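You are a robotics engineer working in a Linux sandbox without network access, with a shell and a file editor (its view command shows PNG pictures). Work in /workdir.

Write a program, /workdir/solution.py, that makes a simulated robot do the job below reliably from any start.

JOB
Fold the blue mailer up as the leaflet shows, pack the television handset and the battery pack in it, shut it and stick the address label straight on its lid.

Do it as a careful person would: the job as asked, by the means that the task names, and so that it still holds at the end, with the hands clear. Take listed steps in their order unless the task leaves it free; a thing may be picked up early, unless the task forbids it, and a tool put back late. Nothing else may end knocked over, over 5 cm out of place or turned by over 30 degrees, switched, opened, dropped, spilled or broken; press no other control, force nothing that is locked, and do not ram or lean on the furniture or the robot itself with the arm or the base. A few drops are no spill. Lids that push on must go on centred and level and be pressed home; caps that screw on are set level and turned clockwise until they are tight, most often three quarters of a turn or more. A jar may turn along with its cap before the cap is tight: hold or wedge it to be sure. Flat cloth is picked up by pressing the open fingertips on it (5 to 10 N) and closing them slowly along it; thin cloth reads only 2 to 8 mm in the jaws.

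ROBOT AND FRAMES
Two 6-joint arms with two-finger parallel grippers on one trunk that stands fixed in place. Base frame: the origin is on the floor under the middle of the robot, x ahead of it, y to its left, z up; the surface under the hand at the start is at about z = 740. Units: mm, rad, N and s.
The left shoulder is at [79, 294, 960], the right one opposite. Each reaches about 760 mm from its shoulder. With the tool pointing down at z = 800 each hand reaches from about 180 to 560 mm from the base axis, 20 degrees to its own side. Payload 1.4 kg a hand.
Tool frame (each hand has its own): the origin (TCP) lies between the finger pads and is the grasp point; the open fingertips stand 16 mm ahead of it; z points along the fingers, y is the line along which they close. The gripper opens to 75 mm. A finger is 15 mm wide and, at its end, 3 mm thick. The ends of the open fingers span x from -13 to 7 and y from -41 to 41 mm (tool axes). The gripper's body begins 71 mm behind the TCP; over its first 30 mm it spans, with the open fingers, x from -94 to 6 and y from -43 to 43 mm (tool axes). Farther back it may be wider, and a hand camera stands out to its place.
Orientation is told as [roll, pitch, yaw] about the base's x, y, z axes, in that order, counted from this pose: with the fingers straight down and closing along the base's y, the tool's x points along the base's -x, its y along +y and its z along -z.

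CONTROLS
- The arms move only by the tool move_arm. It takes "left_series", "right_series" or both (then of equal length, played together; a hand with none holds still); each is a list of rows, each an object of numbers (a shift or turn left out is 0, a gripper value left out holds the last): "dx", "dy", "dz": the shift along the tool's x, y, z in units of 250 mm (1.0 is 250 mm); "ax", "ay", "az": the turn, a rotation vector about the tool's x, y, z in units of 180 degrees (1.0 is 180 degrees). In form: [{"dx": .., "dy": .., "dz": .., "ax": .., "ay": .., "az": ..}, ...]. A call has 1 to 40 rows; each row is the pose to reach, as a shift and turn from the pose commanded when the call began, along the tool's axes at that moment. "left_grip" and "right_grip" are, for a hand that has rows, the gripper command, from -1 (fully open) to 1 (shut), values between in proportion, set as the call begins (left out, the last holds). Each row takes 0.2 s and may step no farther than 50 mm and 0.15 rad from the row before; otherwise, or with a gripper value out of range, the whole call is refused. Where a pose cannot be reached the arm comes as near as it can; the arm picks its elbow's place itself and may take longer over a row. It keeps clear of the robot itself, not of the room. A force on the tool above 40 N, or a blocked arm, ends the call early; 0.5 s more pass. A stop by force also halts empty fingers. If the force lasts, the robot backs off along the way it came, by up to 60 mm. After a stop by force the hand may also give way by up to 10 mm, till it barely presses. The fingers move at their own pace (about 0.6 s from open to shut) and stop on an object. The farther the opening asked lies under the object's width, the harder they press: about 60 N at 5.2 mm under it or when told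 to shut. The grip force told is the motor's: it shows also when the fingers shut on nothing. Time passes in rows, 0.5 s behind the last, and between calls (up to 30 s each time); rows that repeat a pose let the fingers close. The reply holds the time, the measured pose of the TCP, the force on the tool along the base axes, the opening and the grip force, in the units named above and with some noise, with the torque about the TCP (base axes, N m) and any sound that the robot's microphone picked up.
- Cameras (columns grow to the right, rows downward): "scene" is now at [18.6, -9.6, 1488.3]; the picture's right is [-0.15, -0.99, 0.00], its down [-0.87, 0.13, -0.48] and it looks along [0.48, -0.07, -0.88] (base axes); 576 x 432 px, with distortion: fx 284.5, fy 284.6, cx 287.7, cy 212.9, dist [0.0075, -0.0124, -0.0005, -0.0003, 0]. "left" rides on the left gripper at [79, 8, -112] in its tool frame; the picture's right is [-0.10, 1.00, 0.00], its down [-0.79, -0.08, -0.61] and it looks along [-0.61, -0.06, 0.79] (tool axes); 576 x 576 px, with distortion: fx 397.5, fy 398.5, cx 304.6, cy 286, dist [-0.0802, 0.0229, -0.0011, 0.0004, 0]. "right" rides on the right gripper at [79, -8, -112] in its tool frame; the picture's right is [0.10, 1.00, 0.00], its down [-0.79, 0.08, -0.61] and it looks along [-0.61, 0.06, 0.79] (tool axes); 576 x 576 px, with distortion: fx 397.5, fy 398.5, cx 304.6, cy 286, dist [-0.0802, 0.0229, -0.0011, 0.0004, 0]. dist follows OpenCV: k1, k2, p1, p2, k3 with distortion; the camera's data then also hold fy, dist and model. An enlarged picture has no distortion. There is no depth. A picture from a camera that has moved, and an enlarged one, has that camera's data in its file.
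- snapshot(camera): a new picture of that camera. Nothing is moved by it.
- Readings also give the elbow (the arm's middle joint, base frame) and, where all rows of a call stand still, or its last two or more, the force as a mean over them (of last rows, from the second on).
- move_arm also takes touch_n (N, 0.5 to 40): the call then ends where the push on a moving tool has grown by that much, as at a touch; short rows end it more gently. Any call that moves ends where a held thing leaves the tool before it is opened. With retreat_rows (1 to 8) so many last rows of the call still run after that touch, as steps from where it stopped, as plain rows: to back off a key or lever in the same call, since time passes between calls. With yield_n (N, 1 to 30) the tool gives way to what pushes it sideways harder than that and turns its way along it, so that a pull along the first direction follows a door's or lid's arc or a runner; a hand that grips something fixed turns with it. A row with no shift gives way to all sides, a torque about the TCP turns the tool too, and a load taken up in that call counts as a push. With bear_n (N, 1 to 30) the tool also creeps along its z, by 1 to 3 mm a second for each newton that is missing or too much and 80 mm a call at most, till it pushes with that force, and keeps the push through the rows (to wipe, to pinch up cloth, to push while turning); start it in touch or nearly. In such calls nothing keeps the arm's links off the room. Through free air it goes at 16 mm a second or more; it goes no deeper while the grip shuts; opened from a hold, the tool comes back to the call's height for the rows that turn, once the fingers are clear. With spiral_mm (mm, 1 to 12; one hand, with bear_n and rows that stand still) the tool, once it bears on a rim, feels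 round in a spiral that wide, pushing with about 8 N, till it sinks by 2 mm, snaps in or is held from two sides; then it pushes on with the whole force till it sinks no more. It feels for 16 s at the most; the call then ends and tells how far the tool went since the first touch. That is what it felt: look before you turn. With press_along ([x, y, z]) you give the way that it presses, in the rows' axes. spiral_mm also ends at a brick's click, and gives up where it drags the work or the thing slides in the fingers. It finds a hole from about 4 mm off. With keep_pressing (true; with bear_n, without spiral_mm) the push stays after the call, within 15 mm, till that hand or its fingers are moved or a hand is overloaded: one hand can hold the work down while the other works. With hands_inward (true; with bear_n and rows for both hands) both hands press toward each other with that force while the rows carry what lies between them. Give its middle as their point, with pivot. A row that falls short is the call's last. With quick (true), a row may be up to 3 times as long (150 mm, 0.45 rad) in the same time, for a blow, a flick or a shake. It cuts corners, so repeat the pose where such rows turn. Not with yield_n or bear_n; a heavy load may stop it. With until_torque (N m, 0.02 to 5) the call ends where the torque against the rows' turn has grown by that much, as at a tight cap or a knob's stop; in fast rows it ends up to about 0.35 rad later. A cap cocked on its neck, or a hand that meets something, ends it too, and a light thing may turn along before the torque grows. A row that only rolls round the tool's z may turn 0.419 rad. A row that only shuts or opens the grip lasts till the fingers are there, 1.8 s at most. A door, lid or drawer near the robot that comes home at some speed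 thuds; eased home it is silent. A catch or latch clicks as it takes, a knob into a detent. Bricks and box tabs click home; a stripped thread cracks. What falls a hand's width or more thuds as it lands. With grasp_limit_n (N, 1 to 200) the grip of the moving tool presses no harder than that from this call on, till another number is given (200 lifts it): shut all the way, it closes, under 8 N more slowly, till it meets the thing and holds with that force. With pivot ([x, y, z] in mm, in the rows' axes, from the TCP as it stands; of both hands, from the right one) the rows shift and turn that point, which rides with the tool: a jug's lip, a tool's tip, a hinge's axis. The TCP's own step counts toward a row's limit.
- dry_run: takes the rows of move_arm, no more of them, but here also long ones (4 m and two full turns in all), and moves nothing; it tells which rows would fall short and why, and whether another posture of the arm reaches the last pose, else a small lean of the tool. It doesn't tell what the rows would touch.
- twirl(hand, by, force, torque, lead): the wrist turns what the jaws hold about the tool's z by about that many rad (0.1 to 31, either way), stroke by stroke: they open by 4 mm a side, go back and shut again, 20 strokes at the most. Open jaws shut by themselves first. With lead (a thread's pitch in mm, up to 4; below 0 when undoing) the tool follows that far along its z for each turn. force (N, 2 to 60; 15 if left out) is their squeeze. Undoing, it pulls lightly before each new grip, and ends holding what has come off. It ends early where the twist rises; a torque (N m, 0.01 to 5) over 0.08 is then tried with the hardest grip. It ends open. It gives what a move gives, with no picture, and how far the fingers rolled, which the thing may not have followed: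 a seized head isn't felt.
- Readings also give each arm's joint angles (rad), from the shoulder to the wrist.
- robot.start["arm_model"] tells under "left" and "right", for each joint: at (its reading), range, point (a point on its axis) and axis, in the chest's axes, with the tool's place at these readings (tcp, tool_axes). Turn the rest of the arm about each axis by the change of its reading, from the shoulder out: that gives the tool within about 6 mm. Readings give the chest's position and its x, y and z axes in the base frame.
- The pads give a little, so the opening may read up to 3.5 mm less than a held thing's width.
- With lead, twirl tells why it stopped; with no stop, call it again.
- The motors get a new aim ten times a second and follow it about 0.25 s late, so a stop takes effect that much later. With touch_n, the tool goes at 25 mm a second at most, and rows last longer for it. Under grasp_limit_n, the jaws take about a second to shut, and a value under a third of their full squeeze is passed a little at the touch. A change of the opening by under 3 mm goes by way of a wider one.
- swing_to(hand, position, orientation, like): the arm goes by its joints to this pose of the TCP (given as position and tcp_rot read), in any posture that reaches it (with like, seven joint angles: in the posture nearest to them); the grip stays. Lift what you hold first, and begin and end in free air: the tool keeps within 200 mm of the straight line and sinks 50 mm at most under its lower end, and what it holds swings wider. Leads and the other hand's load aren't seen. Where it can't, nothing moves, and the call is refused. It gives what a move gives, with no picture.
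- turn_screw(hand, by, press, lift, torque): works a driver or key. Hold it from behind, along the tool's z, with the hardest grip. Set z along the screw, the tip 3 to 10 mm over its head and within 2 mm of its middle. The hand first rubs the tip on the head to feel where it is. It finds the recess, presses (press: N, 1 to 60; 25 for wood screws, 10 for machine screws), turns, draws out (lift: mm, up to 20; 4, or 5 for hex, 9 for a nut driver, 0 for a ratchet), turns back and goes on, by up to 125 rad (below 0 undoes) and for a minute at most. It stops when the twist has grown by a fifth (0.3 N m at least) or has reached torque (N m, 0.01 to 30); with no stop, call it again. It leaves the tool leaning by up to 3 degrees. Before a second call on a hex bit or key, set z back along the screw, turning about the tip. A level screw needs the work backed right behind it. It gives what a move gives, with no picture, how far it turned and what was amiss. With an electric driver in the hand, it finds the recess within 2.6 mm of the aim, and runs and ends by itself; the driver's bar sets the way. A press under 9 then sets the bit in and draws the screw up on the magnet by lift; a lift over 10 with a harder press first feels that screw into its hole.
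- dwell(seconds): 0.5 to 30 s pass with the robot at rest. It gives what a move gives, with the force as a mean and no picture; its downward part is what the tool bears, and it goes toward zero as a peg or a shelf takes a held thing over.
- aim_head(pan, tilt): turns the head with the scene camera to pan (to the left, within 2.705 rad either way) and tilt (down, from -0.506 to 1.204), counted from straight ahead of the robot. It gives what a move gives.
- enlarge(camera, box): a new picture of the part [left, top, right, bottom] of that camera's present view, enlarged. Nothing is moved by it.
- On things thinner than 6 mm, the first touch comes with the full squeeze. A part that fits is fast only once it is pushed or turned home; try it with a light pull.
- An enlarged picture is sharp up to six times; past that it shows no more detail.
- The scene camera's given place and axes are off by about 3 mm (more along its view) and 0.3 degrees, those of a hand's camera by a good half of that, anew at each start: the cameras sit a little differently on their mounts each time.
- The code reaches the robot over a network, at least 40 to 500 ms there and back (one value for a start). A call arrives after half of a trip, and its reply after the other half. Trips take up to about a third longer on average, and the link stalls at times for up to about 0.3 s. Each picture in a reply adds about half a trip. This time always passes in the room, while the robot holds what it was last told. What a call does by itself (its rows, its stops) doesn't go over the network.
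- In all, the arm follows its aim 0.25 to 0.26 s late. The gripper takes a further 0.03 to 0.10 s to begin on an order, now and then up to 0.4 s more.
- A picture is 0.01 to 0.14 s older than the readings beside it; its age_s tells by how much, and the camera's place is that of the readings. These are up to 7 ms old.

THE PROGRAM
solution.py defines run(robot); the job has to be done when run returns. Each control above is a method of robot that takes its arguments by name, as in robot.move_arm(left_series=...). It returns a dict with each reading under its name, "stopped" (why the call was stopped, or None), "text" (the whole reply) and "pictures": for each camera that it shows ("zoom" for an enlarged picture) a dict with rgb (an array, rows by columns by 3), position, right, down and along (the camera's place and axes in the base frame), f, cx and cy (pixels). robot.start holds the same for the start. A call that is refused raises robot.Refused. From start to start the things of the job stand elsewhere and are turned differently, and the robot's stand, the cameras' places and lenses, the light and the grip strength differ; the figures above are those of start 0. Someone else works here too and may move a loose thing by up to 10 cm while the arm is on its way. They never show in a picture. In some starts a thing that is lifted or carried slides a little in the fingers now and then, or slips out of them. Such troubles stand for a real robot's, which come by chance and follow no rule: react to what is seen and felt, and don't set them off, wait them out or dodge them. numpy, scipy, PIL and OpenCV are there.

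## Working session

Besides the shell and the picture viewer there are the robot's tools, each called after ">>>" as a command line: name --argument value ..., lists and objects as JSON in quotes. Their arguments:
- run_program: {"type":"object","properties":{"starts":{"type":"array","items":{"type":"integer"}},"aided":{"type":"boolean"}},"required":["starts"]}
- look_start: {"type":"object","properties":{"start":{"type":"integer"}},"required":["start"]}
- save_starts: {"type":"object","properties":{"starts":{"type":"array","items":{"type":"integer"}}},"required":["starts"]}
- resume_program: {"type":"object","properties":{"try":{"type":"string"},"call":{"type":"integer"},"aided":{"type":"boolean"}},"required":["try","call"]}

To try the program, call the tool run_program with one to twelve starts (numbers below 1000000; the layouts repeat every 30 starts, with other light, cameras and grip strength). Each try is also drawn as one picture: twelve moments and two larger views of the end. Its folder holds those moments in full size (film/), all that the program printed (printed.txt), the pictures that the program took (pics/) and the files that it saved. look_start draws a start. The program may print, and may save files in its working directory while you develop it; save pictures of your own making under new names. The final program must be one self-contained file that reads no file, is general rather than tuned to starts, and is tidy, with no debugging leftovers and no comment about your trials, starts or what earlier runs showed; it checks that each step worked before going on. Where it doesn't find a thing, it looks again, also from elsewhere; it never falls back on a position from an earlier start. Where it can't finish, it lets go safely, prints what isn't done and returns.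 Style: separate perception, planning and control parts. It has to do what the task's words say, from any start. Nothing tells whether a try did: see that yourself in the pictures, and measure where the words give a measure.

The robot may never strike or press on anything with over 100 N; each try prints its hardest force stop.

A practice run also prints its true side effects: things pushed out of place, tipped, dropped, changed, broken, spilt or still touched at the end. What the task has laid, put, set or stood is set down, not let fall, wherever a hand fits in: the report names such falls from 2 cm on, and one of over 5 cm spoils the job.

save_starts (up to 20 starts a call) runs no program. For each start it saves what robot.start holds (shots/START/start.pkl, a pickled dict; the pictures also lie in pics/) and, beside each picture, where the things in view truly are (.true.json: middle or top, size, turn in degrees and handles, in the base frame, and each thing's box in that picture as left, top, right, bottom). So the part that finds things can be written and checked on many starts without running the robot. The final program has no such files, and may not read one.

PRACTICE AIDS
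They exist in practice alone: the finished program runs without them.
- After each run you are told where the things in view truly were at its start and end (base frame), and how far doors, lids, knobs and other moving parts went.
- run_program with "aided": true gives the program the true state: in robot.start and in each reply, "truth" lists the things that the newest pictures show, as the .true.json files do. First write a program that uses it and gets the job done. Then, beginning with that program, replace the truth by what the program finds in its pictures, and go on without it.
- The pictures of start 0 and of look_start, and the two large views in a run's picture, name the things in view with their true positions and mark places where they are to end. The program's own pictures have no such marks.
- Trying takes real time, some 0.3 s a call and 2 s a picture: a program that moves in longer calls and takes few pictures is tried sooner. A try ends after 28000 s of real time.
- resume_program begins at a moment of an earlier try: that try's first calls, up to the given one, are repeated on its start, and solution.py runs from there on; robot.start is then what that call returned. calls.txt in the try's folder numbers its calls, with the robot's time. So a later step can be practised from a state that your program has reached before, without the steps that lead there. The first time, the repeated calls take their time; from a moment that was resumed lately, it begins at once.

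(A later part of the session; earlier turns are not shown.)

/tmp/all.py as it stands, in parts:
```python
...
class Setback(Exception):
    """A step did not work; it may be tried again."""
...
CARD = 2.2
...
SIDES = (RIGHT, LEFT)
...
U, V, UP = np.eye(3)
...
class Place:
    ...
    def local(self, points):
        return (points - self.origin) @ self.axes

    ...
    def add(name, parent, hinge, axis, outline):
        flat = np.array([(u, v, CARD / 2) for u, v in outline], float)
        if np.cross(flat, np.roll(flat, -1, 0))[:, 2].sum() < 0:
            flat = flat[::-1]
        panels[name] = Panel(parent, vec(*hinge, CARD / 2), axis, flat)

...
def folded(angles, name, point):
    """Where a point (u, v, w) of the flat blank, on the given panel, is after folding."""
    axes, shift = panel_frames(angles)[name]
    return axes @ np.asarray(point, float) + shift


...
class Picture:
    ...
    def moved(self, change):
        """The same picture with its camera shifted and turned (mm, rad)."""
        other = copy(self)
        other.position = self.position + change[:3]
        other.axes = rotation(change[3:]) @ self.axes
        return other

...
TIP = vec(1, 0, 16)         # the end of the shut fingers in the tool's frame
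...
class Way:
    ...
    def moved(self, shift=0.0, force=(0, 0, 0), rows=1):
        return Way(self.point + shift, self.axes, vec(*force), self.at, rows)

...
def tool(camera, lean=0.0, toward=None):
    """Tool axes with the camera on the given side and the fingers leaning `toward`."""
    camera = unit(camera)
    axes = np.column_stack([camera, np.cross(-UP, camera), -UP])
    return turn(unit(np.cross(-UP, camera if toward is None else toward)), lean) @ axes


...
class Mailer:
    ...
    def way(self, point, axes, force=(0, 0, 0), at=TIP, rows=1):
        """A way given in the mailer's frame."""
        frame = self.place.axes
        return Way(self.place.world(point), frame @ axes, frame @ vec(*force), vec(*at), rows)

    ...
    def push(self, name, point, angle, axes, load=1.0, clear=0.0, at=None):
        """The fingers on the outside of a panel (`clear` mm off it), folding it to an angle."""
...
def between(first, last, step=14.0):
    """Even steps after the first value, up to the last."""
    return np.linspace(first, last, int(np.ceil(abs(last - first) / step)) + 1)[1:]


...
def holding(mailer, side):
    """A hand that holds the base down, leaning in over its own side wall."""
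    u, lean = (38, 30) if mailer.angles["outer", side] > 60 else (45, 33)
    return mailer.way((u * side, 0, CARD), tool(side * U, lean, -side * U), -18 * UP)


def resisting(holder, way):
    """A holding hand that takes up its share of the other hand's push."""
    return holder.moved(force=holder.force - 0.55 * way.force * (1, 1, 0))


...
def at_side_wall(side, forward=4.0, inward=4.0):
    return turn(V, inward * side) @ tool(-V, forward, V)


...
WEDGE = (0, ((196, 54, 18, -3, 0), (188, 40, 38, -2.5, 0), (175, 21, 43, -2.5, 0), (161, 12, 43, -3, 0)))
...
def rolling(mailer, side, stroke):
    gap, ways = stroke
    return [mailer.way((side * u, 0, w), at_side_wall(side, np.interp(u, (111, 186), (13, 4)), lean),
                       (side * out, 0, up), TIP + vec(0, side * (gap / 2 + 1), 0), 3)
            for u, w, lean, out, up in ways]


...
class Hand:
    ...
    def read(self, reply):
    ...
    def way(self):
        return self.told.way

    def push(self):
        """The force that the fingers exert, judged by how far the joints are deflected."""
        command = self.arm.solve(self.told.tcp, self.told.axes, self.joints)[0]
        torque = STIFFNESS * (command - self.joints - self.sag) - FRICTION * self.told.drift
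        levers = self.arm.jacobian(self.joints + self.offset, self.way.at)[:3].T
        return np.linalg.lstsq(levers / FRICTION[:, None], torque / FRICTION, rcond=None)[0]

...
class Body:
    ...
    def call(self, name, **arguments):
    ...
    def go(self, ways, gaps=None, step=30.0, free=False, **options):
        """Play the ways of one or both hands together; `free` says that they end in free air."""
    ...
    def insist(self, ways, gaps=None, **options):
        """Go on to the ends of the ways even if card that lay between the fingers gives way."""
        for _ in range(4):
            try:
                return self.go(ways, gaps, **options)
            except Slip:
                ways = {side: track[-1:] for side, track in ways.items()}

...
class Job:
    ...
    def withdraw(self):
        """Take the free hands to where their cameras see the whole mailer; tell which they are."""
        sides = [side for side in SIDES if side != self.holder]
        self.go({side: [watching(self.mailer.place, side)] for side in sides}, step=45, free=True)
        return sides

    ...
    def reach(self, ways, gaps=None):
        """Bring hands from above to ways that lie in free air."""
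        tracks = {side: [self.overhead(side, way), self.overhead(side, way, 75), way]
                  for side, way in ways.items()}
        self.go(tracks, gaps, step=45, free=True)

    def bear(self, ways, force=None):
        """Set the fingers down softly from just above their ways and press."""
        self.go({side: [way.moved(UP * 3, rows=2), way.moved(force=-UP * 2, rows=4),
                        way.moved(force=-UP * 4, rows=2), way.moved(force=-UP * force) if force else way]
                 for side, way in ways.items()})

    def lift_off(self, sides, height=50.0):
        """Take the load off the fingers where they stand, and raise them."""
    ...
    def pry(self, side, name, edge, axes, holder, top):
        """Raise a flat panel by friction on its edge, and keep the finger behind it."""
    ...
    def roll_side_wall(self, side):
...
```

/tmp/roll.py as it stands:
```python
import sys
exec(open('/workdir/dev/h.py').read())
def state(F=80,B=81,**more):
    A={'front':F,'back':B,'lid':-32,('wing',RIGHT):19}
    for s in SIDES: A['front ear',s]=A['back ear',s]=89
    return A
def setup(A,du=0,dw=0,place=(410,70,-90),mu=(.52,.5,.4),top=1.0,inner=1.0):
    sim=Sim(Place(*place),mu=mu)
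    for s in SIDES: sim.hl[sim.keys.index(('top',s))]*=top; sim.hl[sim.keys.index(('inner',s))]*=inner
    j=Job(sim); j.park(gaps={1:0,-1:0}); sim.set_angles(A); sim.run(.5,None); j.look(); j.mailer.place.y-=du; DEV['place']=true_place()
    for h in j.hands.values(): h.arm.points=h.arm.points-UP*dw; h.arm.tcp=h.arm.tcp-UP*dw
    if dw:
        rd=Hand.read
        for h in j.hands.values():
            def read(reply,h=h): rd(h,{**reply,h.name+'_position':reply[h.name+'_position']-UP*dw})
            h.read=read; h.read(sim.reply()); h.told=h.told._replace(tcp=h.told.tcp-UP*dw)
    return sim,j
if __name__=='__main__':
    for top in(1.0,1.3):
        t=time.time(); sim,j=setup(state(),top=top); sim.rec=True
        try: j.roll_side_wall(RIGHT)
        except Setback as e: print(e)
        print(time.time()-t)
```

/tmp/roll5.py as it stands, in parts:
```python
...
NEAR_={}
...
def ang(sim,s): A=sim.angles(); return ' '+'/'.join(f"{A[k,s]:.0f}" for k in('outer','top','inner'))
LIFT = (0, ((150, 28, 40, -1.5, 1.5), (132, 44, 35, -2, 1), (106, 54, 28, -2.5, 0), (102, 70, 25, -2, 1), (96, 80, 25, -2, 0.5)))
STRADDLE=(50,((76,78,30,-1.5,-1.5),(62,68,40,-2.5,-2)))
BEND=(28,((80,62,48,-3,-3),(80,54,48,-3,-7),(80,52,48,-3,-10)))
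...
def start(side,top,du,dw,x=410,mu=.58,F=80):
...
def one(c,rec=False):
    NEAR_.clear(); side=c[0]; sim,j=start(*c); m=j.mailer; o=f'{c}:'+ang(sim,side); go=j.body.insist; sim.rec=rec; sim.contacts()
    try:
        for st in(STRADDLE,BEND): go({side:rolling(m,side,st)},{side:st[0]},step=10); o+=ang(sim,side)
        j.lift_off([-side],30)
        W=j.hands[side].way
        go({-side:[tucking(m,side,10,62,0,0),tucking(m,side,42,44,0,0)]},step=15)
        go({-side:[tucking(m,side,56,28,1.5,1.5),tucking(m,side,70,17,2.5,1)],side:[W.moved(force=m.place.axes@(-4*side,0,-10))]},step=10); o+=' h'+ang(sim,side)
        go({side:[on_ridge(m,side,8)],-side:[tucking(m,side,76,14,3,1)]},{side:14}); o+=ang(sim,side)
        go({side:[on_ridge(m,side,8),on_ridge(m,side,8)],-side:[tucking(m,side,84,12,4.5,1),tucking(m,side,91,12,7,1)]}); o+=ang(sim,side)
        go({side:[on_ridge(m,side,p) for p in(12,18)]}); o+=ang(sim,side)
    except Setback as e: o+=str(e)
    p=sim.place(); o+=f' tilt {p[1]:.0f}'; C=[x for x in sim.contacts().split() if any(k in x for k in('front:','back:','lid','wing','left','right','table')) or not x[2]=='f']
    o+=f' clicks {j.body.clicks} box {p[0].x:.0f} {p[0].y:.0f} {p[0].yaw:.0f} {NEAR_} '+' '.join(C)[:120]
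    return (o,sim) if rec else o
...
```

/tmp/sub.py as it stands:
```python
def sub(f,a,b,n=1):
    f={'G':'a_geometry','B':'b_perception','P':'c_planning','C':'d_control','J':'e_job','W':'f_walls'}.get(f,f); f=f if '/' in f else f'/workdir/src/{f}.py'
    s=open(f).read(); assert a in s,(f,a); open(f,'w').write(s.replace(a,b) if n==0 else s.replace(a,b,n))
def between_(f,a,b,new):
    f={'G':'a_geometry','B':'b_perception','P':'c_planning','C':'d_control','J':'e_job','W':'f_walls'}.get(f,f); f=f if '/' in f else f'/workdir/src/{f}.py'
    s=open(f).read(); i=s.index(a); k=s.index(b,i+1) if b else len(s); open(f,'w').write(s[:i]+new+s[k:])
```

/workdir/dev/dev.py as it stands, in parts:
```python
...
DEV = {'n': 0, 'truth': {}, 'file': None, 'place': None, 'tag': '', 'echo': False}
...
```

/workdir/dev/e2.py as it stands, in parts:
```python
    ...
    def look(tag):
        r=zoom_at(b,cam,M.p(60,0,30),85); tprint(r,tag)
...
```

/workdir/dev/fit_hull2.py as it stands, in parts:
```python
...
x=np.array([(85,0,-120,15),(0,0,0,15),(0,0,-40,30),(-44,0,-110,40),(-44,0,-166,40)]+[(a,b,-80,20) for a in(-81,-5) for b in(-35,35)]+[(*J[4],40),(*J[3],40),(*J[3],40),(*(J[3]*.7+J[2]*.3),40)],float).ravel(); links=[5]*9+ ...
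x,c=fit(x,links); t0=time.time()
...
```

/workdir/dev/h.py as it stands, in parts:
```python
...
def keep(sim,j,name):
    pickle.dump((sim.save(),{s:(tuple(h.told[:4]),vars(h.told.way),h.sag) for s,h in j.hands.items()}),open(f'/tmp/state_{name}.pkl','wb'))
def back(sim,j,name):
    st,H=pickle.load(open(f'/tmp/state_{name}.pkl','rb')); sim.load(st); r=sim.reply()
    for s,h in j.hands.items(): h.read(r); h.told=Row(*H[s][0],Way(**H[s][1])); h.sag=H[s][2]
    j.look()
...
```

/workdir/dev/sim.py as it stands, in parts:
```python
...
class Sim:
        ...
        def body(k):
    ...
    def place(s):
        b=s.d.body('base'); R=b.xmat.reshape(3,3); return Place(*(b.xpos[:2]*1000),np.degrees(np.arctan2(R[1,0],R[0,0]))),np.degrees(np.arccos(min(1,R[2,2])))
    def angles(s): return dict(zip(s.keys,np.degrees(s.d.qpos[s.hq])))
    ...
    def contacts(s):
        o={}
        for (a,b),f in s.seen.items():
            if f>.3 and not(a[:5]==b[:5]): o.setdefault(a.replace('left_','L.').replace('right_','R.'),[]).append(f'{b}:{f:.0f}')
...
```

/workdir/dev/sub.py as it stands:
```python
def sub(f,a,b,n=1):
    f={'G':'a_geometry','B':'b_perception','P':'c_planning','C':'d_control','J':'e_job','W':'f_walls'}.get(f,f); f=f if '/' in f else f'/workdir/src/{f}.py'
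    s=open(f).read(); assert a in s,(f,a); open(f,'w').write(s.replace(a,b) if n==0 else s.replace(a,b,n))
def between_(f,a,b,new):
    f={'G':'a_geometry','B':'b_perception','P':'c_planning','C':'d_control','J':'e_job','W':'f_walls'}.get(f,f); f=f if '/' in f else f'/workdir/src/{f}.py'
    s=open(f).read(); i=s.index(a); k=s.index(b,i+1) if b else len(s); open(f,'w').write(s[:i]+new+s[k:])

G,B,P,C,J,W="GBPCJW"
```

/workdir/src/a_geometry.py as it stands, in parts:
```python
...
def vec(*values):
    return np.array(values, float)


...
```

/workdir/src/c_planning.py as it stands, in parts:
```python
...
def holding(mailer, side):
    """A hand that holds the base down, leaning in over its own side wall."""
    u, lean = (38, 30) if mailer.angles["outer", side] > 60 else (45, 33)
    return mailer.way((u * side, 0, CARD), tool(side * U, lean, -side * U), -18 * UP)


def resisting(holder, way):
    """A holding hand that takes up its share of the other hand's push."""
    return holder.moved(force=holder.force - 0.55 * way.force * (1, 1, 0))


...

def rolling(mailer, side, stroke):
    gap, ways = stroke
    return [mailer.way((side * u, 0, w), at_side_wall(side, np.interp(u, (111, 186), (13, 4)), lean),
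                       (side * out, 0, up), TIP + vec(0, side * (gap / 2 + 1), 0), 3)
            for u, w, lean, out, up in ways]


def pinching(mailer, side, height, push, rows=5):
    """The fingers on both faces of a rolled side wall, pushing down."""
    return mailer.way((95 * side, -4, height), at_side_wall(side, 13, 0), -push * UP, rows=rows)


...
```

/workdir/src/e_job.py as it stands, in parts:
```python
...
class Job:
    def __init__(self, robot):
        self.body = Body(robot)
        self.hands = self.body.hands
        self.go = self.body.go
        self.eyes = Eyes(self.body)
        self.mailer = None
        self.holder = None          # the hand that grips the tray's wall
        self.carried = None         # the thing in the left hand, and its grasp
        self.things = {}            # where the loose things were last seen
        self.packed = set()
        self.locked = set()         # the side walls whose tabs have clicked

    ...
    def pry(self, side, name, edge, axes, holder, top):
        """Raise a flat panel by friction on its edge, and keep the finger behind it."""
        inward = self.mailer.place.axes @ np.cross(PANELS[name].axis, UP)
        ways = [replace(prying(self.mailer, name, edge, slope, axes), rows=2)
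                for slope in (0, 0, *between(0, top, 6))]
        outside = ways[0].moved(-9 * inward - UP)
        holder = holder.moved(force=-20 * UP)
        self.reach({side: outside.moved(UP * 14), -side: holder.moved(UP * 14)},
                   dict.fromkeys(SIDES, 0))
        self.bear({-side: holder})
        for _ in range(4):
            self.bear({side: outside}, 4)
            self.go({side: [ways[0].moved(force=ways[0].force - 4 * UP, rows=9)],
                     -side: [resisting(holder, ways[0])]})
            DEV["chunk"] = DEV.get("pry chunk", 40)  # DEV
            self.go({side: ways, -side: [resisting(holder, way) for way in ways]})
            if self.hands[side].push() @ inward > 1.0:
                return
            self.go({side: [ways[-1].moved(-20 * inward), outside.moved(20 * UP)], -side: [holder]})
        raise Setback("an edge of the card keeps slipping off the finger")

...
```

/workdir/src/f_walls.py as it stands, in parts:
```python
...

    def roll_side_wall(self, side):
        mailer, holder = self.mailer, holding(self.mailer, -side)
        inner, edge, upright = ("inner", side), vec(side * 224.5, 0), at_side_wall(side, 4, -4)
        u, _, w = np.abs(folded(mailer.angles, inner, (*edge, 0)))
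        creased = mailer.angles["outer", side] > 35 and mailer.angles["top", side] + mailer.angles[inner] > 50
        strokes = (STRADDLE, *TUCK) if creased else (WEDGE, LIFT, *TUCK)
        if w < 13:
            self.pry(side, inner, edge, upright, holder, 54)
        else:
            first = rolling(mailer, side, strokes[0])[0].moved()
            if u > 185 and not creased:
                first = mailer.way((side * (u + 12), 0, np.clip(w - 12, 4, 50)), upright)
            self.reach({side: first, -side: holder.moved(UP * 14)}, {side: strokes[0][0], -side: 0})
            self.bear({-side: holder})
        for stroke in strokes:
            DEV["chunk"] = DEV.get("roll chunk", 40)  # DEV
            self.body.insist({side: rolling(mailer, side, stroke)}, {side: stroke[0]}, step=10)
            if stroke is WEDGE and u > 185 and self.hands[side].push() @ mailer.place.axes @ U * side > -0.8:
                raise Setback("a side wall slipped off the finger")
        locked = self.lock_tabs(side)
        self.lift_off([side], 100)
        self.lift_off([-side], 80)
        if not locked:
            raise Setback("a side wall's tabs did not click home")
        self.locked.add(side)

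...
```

View /workdir/pics/s.png

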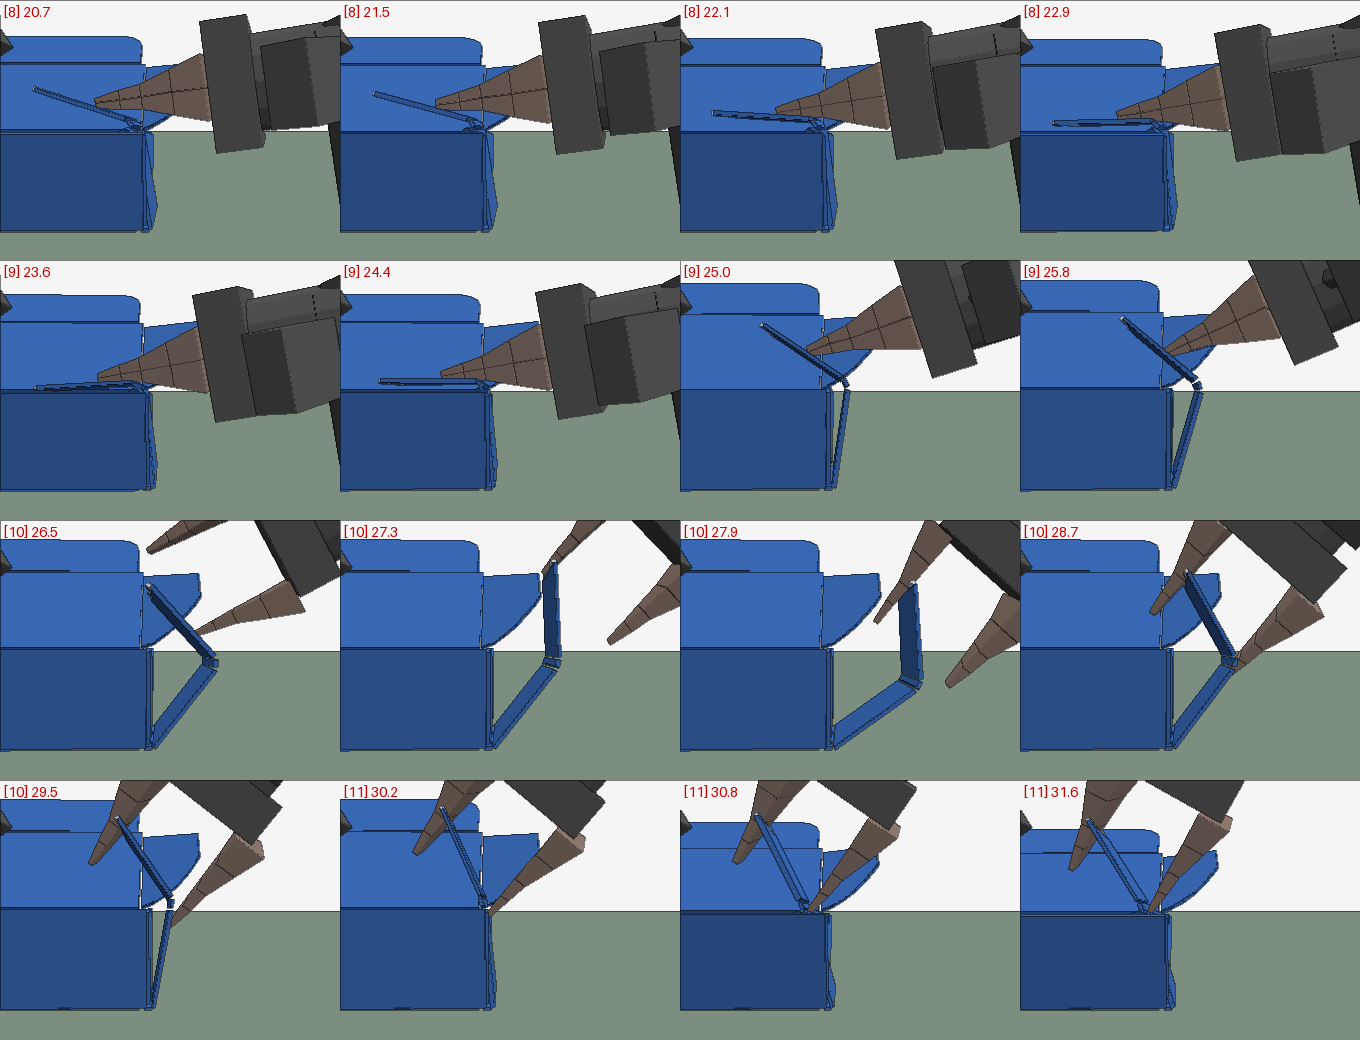

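```bash
cd /workdir; cat > /tmp/r7.py <<'E'
exec(open('/tmp/roll6.py').read().rsplit('\ndef one',1)[0])
import itertools
def iron(m,side,u,w,lean,out,down,back,rows=3):
    return m.way((side*u,0,w),at_side_wall(side,10,lean),(side*out,0,-down),TIP+vec(0,-side*(2.6+.19*back),-back),rows)
def one(c):
    side=c[0]; sim,j=start(*c); m=j.mailer; go=j.body.insist; holder=j.hands[-side].way
    W=rolling(m,side,(0,((80,82,62,-2.5,-1),(69,73,74,-2.5,-2)))); go({side:W,-side:[resisting(holder,w) for w in W]},step=10)
    name='i%d'%os.getpid(); keep(sim,j,name); pl=m.place; o=f'{str(c):24}'
    for lean,back_,down,out in V_:
        back(sim,j,name); m=j.mailer; m.place=pl; NEAR_.clear()
        try:
            for W in([iron(m,side,95,66,lean,-3.5,4,back_)],[iron(m,side,94,64,lean,-4.5,12,back_),iron(m,side,94,63,lean,-out,down,back_,6)]):
                go({side:W,-side:[resisting(holder,w) for w in W]},step=10)
            o+=f'{ang(sim,side):10} {-j.hands[side].push()[2]:2.0f}'+('!' if NEAR_ else ' ')
        except Setback as e: o+=' FAIL      '
    return o
V_=[(80,26,23,6),(88,26,23,6),(88,16,23,6),(80,12,23,6),(88,26,19,4),(94,20,19,5)]
CASES=((1,.85,0,0),(1,1.3,0,0),(-1,1.3,3,3),(1,1.3,-3,-3,398),(-1,1.3,3,-3,422),(1,1.4,-3,3,422),(-1,1.4,3,4,398),(-1,1.3,-3,-4))
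if __name__=='__main__':
  print(V_)
  with Pool(2) as P: print('\n'.join(P.map(one,CASES)))
E
time python3 /tmp/r7.py; grep -n "^CARD" src/a_geometry.py
```

```text
[(80, 26, 23, 6), (88, 26, 23, 6), (88, 16, 23, 6), (80, 12, 23, 6), (88, 26, 19, 4), (94, 20, 19, 5)]
(1, 0.85, 0, 0)          89/86/10  17  77/61/14  20  75/62/13  20! 77/88/16  17  78/60/14  17  FAIL      
(1, 1.3, 0, 0)           91/54/40  20  89/15/47  21  88/14/46  20! 77/54/54  20  90/15/46  17  FAIL      
(-1, 1.3, 3, 3)          91/80/34  22  92/68/33  22  78/78/32  23  73/73/38  22  91/36/50  19  FAIL      
(1, 1.3, -3, -3, 398)    99/49/35  19  FAIL       FAIL       91/64/34  20  FAIL       FAIL      
(-1, 1.3, 3, -3, 422)    94/85/24  24  95/80/22  25  92/75/26  26  93/85/19  24  93/66/26  21  FAIL      
(1, 1.4, -3, 3, 422)     92/28/63  21  89/12/52  23  87/11/52  23  81/20/82  21  90/12/52  19  FAIL      
(-1, 1.4, 3, 4, 398)     92/62/45  22  93/48/39  22  82/56/48  23  78/68/46  22  92/24/58  19  FAIL      
(-1, 1.3, -3, -4)        94/83/22  24  96/78/20  26  92/82/22  28  84/86/27  24  94/75/21  21  FAIL      
35:CARD = 2.2
real	0m11.184s
user	0m21.247s
sys	0m0.075s
```

```bash
cd /workdir; sed -i 's/^V_=.*/V_=[(74,26,23,6),(68,26,23,6),(74,18,23,6),(68,14,23,6),(77,34,23,6),(77,22,23,7.5),(62,12,22,5)]/' /tmp/r7.py; time python3 /tmp/r7.py
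```

```text
[(74, 26, 23, 6), (68, 26, 23, 6), (74, 18, 23, 6), (68, 14, 23, 6), (77, 34, 23, 6), (77, 22, 23, 7.5), (62, 12, 22, 5)]
(1, 0.85, 0, 0)          91/93/7   21  91/95/10  20  84/91/14  21  82/84/26  21  94/83/9   22  88/94/5   21  82/74/41  19 
(1, 1.3, 0, 0)           92/79/34  21  92/78/36  20  86/83/38  21  78/59/58  21  96/70/29  22  92/80/34  21  78/30/93  20 
(-1, 1.3, 3, 3)          91/84/37  21  89/90/41  20  80/76/38  22  76/58/61  21  93/82/29  21  90/82/38  21  79/63/57  19 
(1, 1.3, -3, -3, 398)    107/65/25 21  108/67/27 19  98/68/31  22  92/80/36  21  119/43/28 19  103/64/27 21  86/85/38  18 
(-1, 1.3, 3, -3, 422)    94/85/25  23  94/86/27  23  91/85/29  23  89/92/26  22  95/81/21  24  93/86/26  23  87/94/30  20 
(1, 1.4, -3, 3, 422)     93/51/51  21  94/61/50  20  88/25/77  21  75/28/90  20  99/37/49  21  93/37/58  21  78/18/104 19 
(-1, 1.4, 3, 4, 398)     92/71/45  21  91/56/54  20  88/38/66  22  82/73/48  21  93/72/38  21  92/48/51  22  83/77/45  18 
(-1, 1.3, -3, -4)        95/81/23  24  94/87/26  22  91/90/28  23  88/93/34  22  96/78/22  24  94/86/25  24  87/93/37  19 
real	0m15.106s
user	0m29.004s
sys	0m0.088s
```

```bash
cd /workdir; cat > /tmp/e1.py <<'E'
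exec(open('/workdir/dev/sub.py').read())
between_(P,"LIFT = (0,","def rolling",'''LIFT = (0, ((150, 28, 40, -1.5, 1.5), (132, 44, 37, -2, 1), (108, 54, 37, -2.5, 0), (103, 72, 42, -2, 1),
            (94, 84, 50, -2, 0.5), (80, 82, 62, -2.5, -1), (70, 72, 70, -2.5, -2)))
STRADDLE = (62, ((134, 76, 40, 0, 0), (92, 78, 40, -1, 0), (56, 78, 38, -2.5, 0)))
TUCK = ((56, ((50, 66, 25, -2.5, -2),)), (50, ((52, 53, 10, -1.5, -3),)),
        (45, ((55, 40, 3, 0, -2),)), (34, ((66, 28, 0, 0, -2),)), (20, ((80, 25, 0, 0, -2),)))


''')
sub(P,"def pinching(mailer",'''def on_inner_wall(mailer, side, outer, load=1.0):
    """The shut fingers on a creased side wall's inner panel, which they take inward with the wall."""
    point = folded({**mailer.angles, ("outer", side): outer}, ("inner", side), (side * 190, 0, 0))
    return mailer.way(point, at_side_wall(side, 10, np.interp(outer, (45, 90), (45, 70))),
                      load * vec(-2.5 * side, 0, -2), rows=3)


def ironing(mailer, side, inward, press, rows=3):
    """The back of the lower finger on the ridge of a raised side wall."""
    return mailer.way((94 * side, 0, 64), at_side_wall(side, 10, 71), (-inward * side, 0, -press),
                      TIP + vec(0, -7.2 * side, -24), rows)


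def pinching(mailer''')
sub(P,"tool(side * U, lean, -side * U), -18 * UP)","tool(side * U, lean, -side * U), -15 * UP)")
sub(P,"holder.force - 0.55 * way.force","holder.force - 0.6 * way.force")
between_(W,"    def roll_side_wall(self, side):",None,'''    def raise_side_wall(self, side):
        """Pry a side wall up, push it upright and crease its top."""
        mailer, holder = self.mailer, holding(self.mailer, -side)
        inner, edge, upright = ("inner", side), vec(side * 224.5, 0), at_side_wall(side, 4, -4)
        u, _, w = np.abs(folded(mailer.angles, inner, (*edge, 0)))
        if w < 13:
            self.pry(side, inner, edge, upright, holder, 54)
        else:
            first = rolling(mailer, side, WEDGE)[0].moved()
            if u > 185:
                first = mailer.way((side * (u + 12), 0, np.clip(w - 12, 4, 50)), upright)
            self.reach({side: first, -side: holder.moved(UP * 14)}, dict.fromkeys(SIDES, 0))
            self.bear({-side: holder})
        self.push_side_wall(side, rolling(mailer, side, WEDGE), holder)
        if u > 185 and self.hands[side].push() @ mailer.place.axes @ U * side > -0.8:
            raise Setback("a side wall slipped off the finger")
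        self.push_side_wall(side, rolling(mailer, side, LIFT), holder)
        self.iron_ridge(side, holder)

    def push_side_wall(self, side, ways, holder, gap=0):
        DEV["chunk"] = DEV.get("roll chunk", 40)  # DEV
        self.body.insist({side: ways, -side: [resisting(holder, way) for way in ways]}, {side: gap}, step=10)

    def iron_ridge(self, side, holder):
        """Press the narrow strip at the top of a raised side wall flat."""
        mailer = self.mailer
        for ways in (((3.5, 4),), ((4.5, 12), (5.5, 22, 6), (5.5, 22, 16))):
            self.push_side_wall(side, [ironing(mailer, side, *way) for way in ways], holder)
        self.ironed.add(side)
        eased = ironing(mailer, side, 2, 2, 5)
        self.go({side: [eased, eased.moved(mailer.place.axes @ vec(75 * side, 0, 22))], -side: [holder]}, step=20)
        self.lift_off([-side], 80)

    def crease_side_wall(self, side):
        """Bring a side wall that has sprung back upright again, and crease its top."""
        mailer, holder = self.mailer, holding(self.mailer, -side)
        rest = min(mailer.angles["outer", side], 89)
        first = on_inner_wall(mailer, side, rest, 0)
        self.reach({side: first.moved(-20 * first.axes @ UP), -side: holder.moved(UP * 14)}, dict.fromkeys(SIDES, 0))
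        self.bear({-side: holder})
        self.push_side_wall(side, [first] + [on_inner_wall(mailer, side, a) for a in between(rest, 90)], holder)
        self.iron_ridge(side, holder)

    def lock_side_wall(self, side):
        """Tuck a creased side wall's inner panel in and stroke it down till its tabs click."""
        mailer, holder = self.mailer, holding(self.mailer, -side)
        self.ironed.discard(side)
        first = rolling(mailer, side, STRADDLE)[0].moved(mailer.place.axes @ vec(16 * side, 0, 14))
        self.reach({side: first, -side: holder.moved(UP * 14)}, {side: STRADDLE[0], -side: 0})
        self.bear({-side: holder})
        for stroke in (STRADDLE, *TUCK):
            self.push_side_wall(side, rolling(mailer, side, stroke), holder, stroke[0])
        locked = self.lock_tabs(side)
        self.lift_off([side], 100)
        self.lift_off([-side], 80)
        if not locked:
            raise Setback("a side wall's tabs did not click home")
        self.locked.add(side)

    def lock_tabs(self, side):
        """Pinch the wall and stroke it downward till both of its tabs have clicked."""
        mailer, move, clicks = self.mailer, self.body.insist, self.body.clicks
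        for grip in (15, 15, 21):
            move({side: [pinching(mailer, side, 28, 2, 3)]}, {side: 11.5})
            move({side: [pinching(mailer, side, 26, 5, 6)]}, {side: 0}, grasp_limit_n=grip)
            rolled = self.hands[side].gap > 2.5 * CARD
            if rolled:
                move({side: [pinching(mailer, side, height, grip - 1) for height in (22, 16, 12)]})
                move({side: [pinching(mailer, side, 14, 0, 3)]})
            move({}, {side: 18}, grasp_limit_n=200)
            if self.body.clicks >= clicks + 2 or not rolled:
                break
        return self.body.clicks >= clicks + 2
''')
sub(J,"        self.locked = set() ","        self.ironed = set()         # the side walls whose tops have just been pressed flat\n        self.locked = set() ")
sub(J,"holder = holder.moved(force=-20 * UP)","holder = holder.moved(force=-16 * UP)")
E
python3 /tmp/e1.py; cat > /tmp/r8.py <<'E'
exec(open('/tmp/roll5.py').read().rsplit('\ndef one',1)[0].replace('LIFT = ','X_ = ').replace('STRADDLE=','Y_='))
def relook(j,c):
    j.withdraw(); j.look(); j.mailer.place.y-=c[2]*c[0]
def one(c,rec=False):
    NEAR_.clear(); side=c[0]; sim,j=start(*c); m=j.mailer; o=f'{c}:'+ang(sim,side); sim.rec=rec; sim.contacts(); holder=j.hands[-side].way
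    pw=j.push_side_wall; T=[]
    def push(*a): pw(*a); T.append(ang(sim,side))
    j.push_side_wall=push
    try:
        j.iron_ridge(side,holder); relook(j,c); o+=T[-1]+' free'+ang(sim,side)
        if AGAIN: j.crease_side_wall(side); relook(j,c); o+=' AG'+T[-3]+T[-1]+' free'+ang(sim,side)
        for k in range(2):
            try: T.clear(); j.lock_side_wall(side); o+=T[0]+T[2]+T[-1]+' LOCKED'+ang(sim,side); break
            except Setback as e: relook(j,c); o+=T[0]+T[2]+T[-1]+' no'+ang(sim,side)
            if k==0: j.crease_side_wall(side); relook(j,c); o+=' AG'+T[-3]+T[-1]+' free'+ang(sim,side)
    except Setback as e: o+=str(e)
    p=sim.place(); o+=f' tilt {p[1]:.0f}'; C=[x for x in sim.contacts().split() if any(k in x for k in('front:','back:','lid','wing','left','right','table')) or not x[2]=='f']
    o+=f' box {p[0].x:.0f} {p[0].y:.0f} {p[0].yaw:.0f} {NEAR_} '+' '.join(C)[:120]
    return (o,sim) if rec else o
AGAIN=len(sys.argv)>1
CASES=((1,.85,0,0),(1,1.3,0,0),(-1,1.3,3,3),(1,1.3,-3,-3,398),(-1,1.3,3,-3,422),(1,1.4,-3,3,422),(-1,1,3,4,398),(-1,1,-3,-4))
if __name__=='__main__':
  with Pool(2) as P: print('\n'.join(P.map(one,CASES)))
E
time python3 /tmp/r8.py
```

```text
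(1, 0.85, 0, 0): 92/56/15 90/102/5 free 49/52/4 90/61/6 90/90/16 90/103/56 no 88/73/103 AG 92/68/106 76/53/63 free 52/53/64 89/55/66 82/56/67 88/80/88 no 88/73/103 tilt 0 box 428 82 -82 {} 
(1, 1.3, 0, 0): 95/22/46 89/91/27 free 50/44/23 90/46/24 90/69/41 89/86/77 no 51/46/69 AG 68/46/70 68/56/62 free 51/46/69 89/46/69 81/49/75 88/65/102 no 51/46/72 tilt 0 box 422 70 -85 {} 
(-1, 1.3, 3, 3): 92/17/43 87/91/35 free 48/46/33 81/46/34 80/65/51 88/89/75 LOCKED 88/79/100 tilt 0 box 421 60 -93 {'arms': 4} 
(1, 1.3, -3, -3, 398): 105/15/36 117/54/25 free 64/24/20 93/36/32 95/56/51 90/57/107 no 64/28/83 AG 85/34/86 91/55/83 free 64/28/83 92/28/82 88/31/90 89/42/124 no 64/28/84 tilt 0 box 411 66 -88 {} 
(-1, 1.3, 3, -3, 422): 94/17/40 93/89/23 free 51/45/20 82/55/27 84/76/41 88/92/74 LOCKED 88/80/99 tilt 0 box 439 57 -94 {'arms': 3} 
(1, 1.4, -3, 3, 422): 94/18/52 90/65/45 free 50/28/37 91/29/38 92/46/61 90/53/107 no 51/29/83 AG 63/30/87 66/34/86 free 51/29/83 91/29/83 83/31/89 89/42/122 no 51/29/84 tilt 0 box 430 70 -88 {} 
(-1, 1, 3, 4, 398): 92/40/17 88/102/6 free 48/53/4 83/65/7 86/90/15 88/99/62 LOCKED 88/89/90 tilt 0 box 409 61 -92 {'arms': 4} 
(-1, 1, -3, -4): 94/55/15 92/95/7 free 50/49/4 90/64/8 91/91/18 90/94/67 LOCKED 88/88/91 tilt 0 box 428 56 -94 {'arms': 3} 
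real	0m38.440s
user	1m15.688s
sys	0m0.094s
```

```bash
cd /workdir; cat > /tmp/f2.py <<'E'
exec(open('/tmp/r8.py').read().rsplit('\ndef one',1)[0])
def tr(c):
    side=c[0]; sim,j=start(*c); holder=j.hands[-side].way; call=j.body.call
    def cl(name,**k):
        r=call(name,**k); p=sim.place()[0]; P=j.mailer.place
        if name=='move_arm': print(sys._getframe(2).f_code.co_name[:10],sys._getframe(3).f_code.co_name[:10],ang(sim,side),f'box {p.x:.0f} {p.y:.0f} {p.yaw:.0f}',*[f"{p.local(h.point()).round()} {(h.push()@P.axes).round(1)} g{h.gap:.0f}" for h in (j.hands[side],j.hands[-side])])
        return r
    j.body.call=cl; j.iron_ridge(side,holder); relook(j,c)
    try: j.lock_side_wall(side)
    except Setback as e: print(e)
tr((1,.85,0,0))
E
python3 /tmp/f2.py
```

```text
insist push_side_  92/77/17 box 411 73 -89 [68. -1. 65.] [-1.2  0.3 -3.8] g-0 [-43.   0.   6.] [  3.1   0.4 -16.6] g-0
insist push_side_  90/102/5 box 413 73 -89 [67. -2. 60.] [ -1.6  -0.1 -19.8] g-0 [-42.  -1.   6.] [  3.8   0.3 -16. ] g-0
iron_ridge tr  49/53/4 box 413 73 -89 [149.   1.  88.] [-1.2 -0.  -0.6] g-0 [-42.  -1.   6.] [  0.5   0.2 -16. ] g-0
lift_off iron_ridge  49/52/4 box 413 73 -89 [149.   1.  88.] [-1.2 -0.  -0.6] g-0 [-41.   3.  92.] [ 0.6  0.  -1. ] g-0
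withdraw relook  49/52/4 box 413 73 -89 [232. -44. 133.] [-0.2 -0.2 -0.4] g-0 [-230.  -39.  132.] [ 1.7 -0.5 -1.7] g-0
reach lock_side_  49/52/4 box 413 73 -89 [174.  -3.  67.] [ 0.6 -0.   0.5] g62 [-44.  -4.  13.] [-1.  -0.   2.4] g-0
bear lock_side_  49/52/4 box 413 73 -89 [174.  -3.  66.] [ 0.3 -0.   0.2] g62 [-43.  -0.   6.] [ -0.1   0.4 -14.7] g-0
insist push_side_  90/61/6 box 413 73 -89 [76.  2. 66.] [-1.8  0.1 -0.4] g62 [-43.  -0.   6.] [  1.4   0.4 -14.7] g-0
insist push_side_  91/76/11 box 413 73 -89 [74.  2. 56.] [-1.9 -0.2 -1.4] g56 [-43.  -0.   6.] [  1.4   0.4 -14.8] g-0
insist push_side_  90/90/16 box 413 73 -89 [75.  1. 48.] [-0.9 -0.2 -2.1] g50 [-43.  -0.   6.] [  0.8   0.4 -14.8] g-0
insist push_side_  90/95/25 box 413 73 -89 [77.  1. 42.] [-0.2  0.2 -3.1] g45 [-42.  -0.   6.] [ -0.1   0.4 -14.9] g-0
insist push_side_  90/100/40 box 413 73 -89 [82.  1. 33.] [-0.2  0.3 -3.7] g34 [-42.  -0.   6.] [ -0.1   0.4 -15. ] g-0
insist push_side_  90/103/56 box 413 73 -89 [89.  1. 32.] [-0.3  0.4 -4.5] g20 [-42.  -0.   6.] [ -0.1   0.3 -15. ] g-0
insist lock_tabs  89/75/98 box 413 73 -89 [94.  1. 32.] [ 0.1 -0.1 -3.5] g12 [-42.  -0.   6.] [ -0.1   0.3 -15.1] g-0
insist lock_tabs  89/71/110 box 414 73 -89 [96.  1. 32.] [-0.4 -0.1 -7.3] g8 [-42.   0.   6.] [ -0.1   0.3 -15.2] g-0
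insist lock_tabs  89/71/110 box 416 73 -88 [96.  2. 16.] [ -0.5  -0.8 -15. ] g8 [-42.   0.   6.] [ -0.2   0.1 -14.8] g-0
insist lock_tabs  89/70/111 box 416 73 -88 [96.  2. 15.] [-0.2 -1.5  0.1] g8 [-42.   0.   6.] [ -0.2   0.1 -14.9] g-0
insist lock_tabs  89/71/110 box 416 73 -88 [99. -4. 15.] [-0.5 -0.5 -0.4] g18 [-42.   0.   6.] [ -0.2   0.1 -14.9] g-0
insist lock_tabs  89/71/110 box 416 73 -88 [97. -6. 25.] [-0.  -0.5 -0.9] g12 [-42.   0.   6.] [ -0.2   0.1 -14.9] g-0
insist lock_tabs  89/70/111 box 416 73 -88 [96. -6. 25.] [ 0.  -0.2 -4.9] g8 [-42.   0.   6.] [ -0.2   0.1 -14.9] g-0
insist lock_tabs  90/71/110 box 417 73 -88 [96. -5. 15.] [ -0.4  -0.5 -15.1] g8 [-42.   0.   6.] [ -0.3  -0.  -14.6] g-0
insist lock_tabs  89/70/111 box 417 73 -88 [96. -5. 15.] [-0.2 -0.9 -0.1] g8 [-42.   0.   6.] [ -0.3  -0.  -14.6] g-0
insist lock_tabs  89/71/110 box 417 73 -88 [97. -8. 15.] [-0.3 -0.4 -0.2] g18 [-42.   0.   6.] [ -0.3  -0.  -14.7] g-0
insist lock_tabs  89/71/110 box 417 73 -88 [97. -9. 25.] [-0.1 -0.4 -1. ] g12 [-42.   0.   6.] [ -0.3  -0.  -14.7] g-0
insist lock_tabs  89/69/112 box 417 73 -88 [96. -9. 25.] [-0.1 -0.1 -5.1] g8 [-42.   0.   6.] [ -0.3  -0.  -14.7] g-0
insist lock_tabs  90/71/110 box 418 73 -87 [96. -8. 14.] [ -0.4  -0.3 -21. ] g8 [-42.   0.   6.] [ -0.3  -0.1 -14.5] g-0
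insist lock_tabs  90/69/112 box 418 73 -87 [96. -8. 13.] [-0.2 -0.9  0.2] g8 [-42.   1.   6.] [ -0.3  -0.1 -14.5] g-0
insist lock_tabs  88/72/105 box 418 73 -87 [ 97. -11.  13.] [-0.2 -0.3  0.2] g18 [-42.   1.   6.] [ -0.3  -0.1 -14.5] g-0
lift_off lock_side_  88/72/105 box 418 73 -87 [ 96.  -8. 120.] [-0.3 -0.  -2.4] g18 [-42.   1.   6.] [ -0.4  -0.1 -14.5] g-0
lift_off lock_side_  88/72/104 box 418 73 -87 [ 96.  -8. 120.] [-0.3  0.  -2.4] g18 [-41.   5.  93.] [ 0.5 -0.  -0.9] g-0
a side wall's tabs did not click home
```

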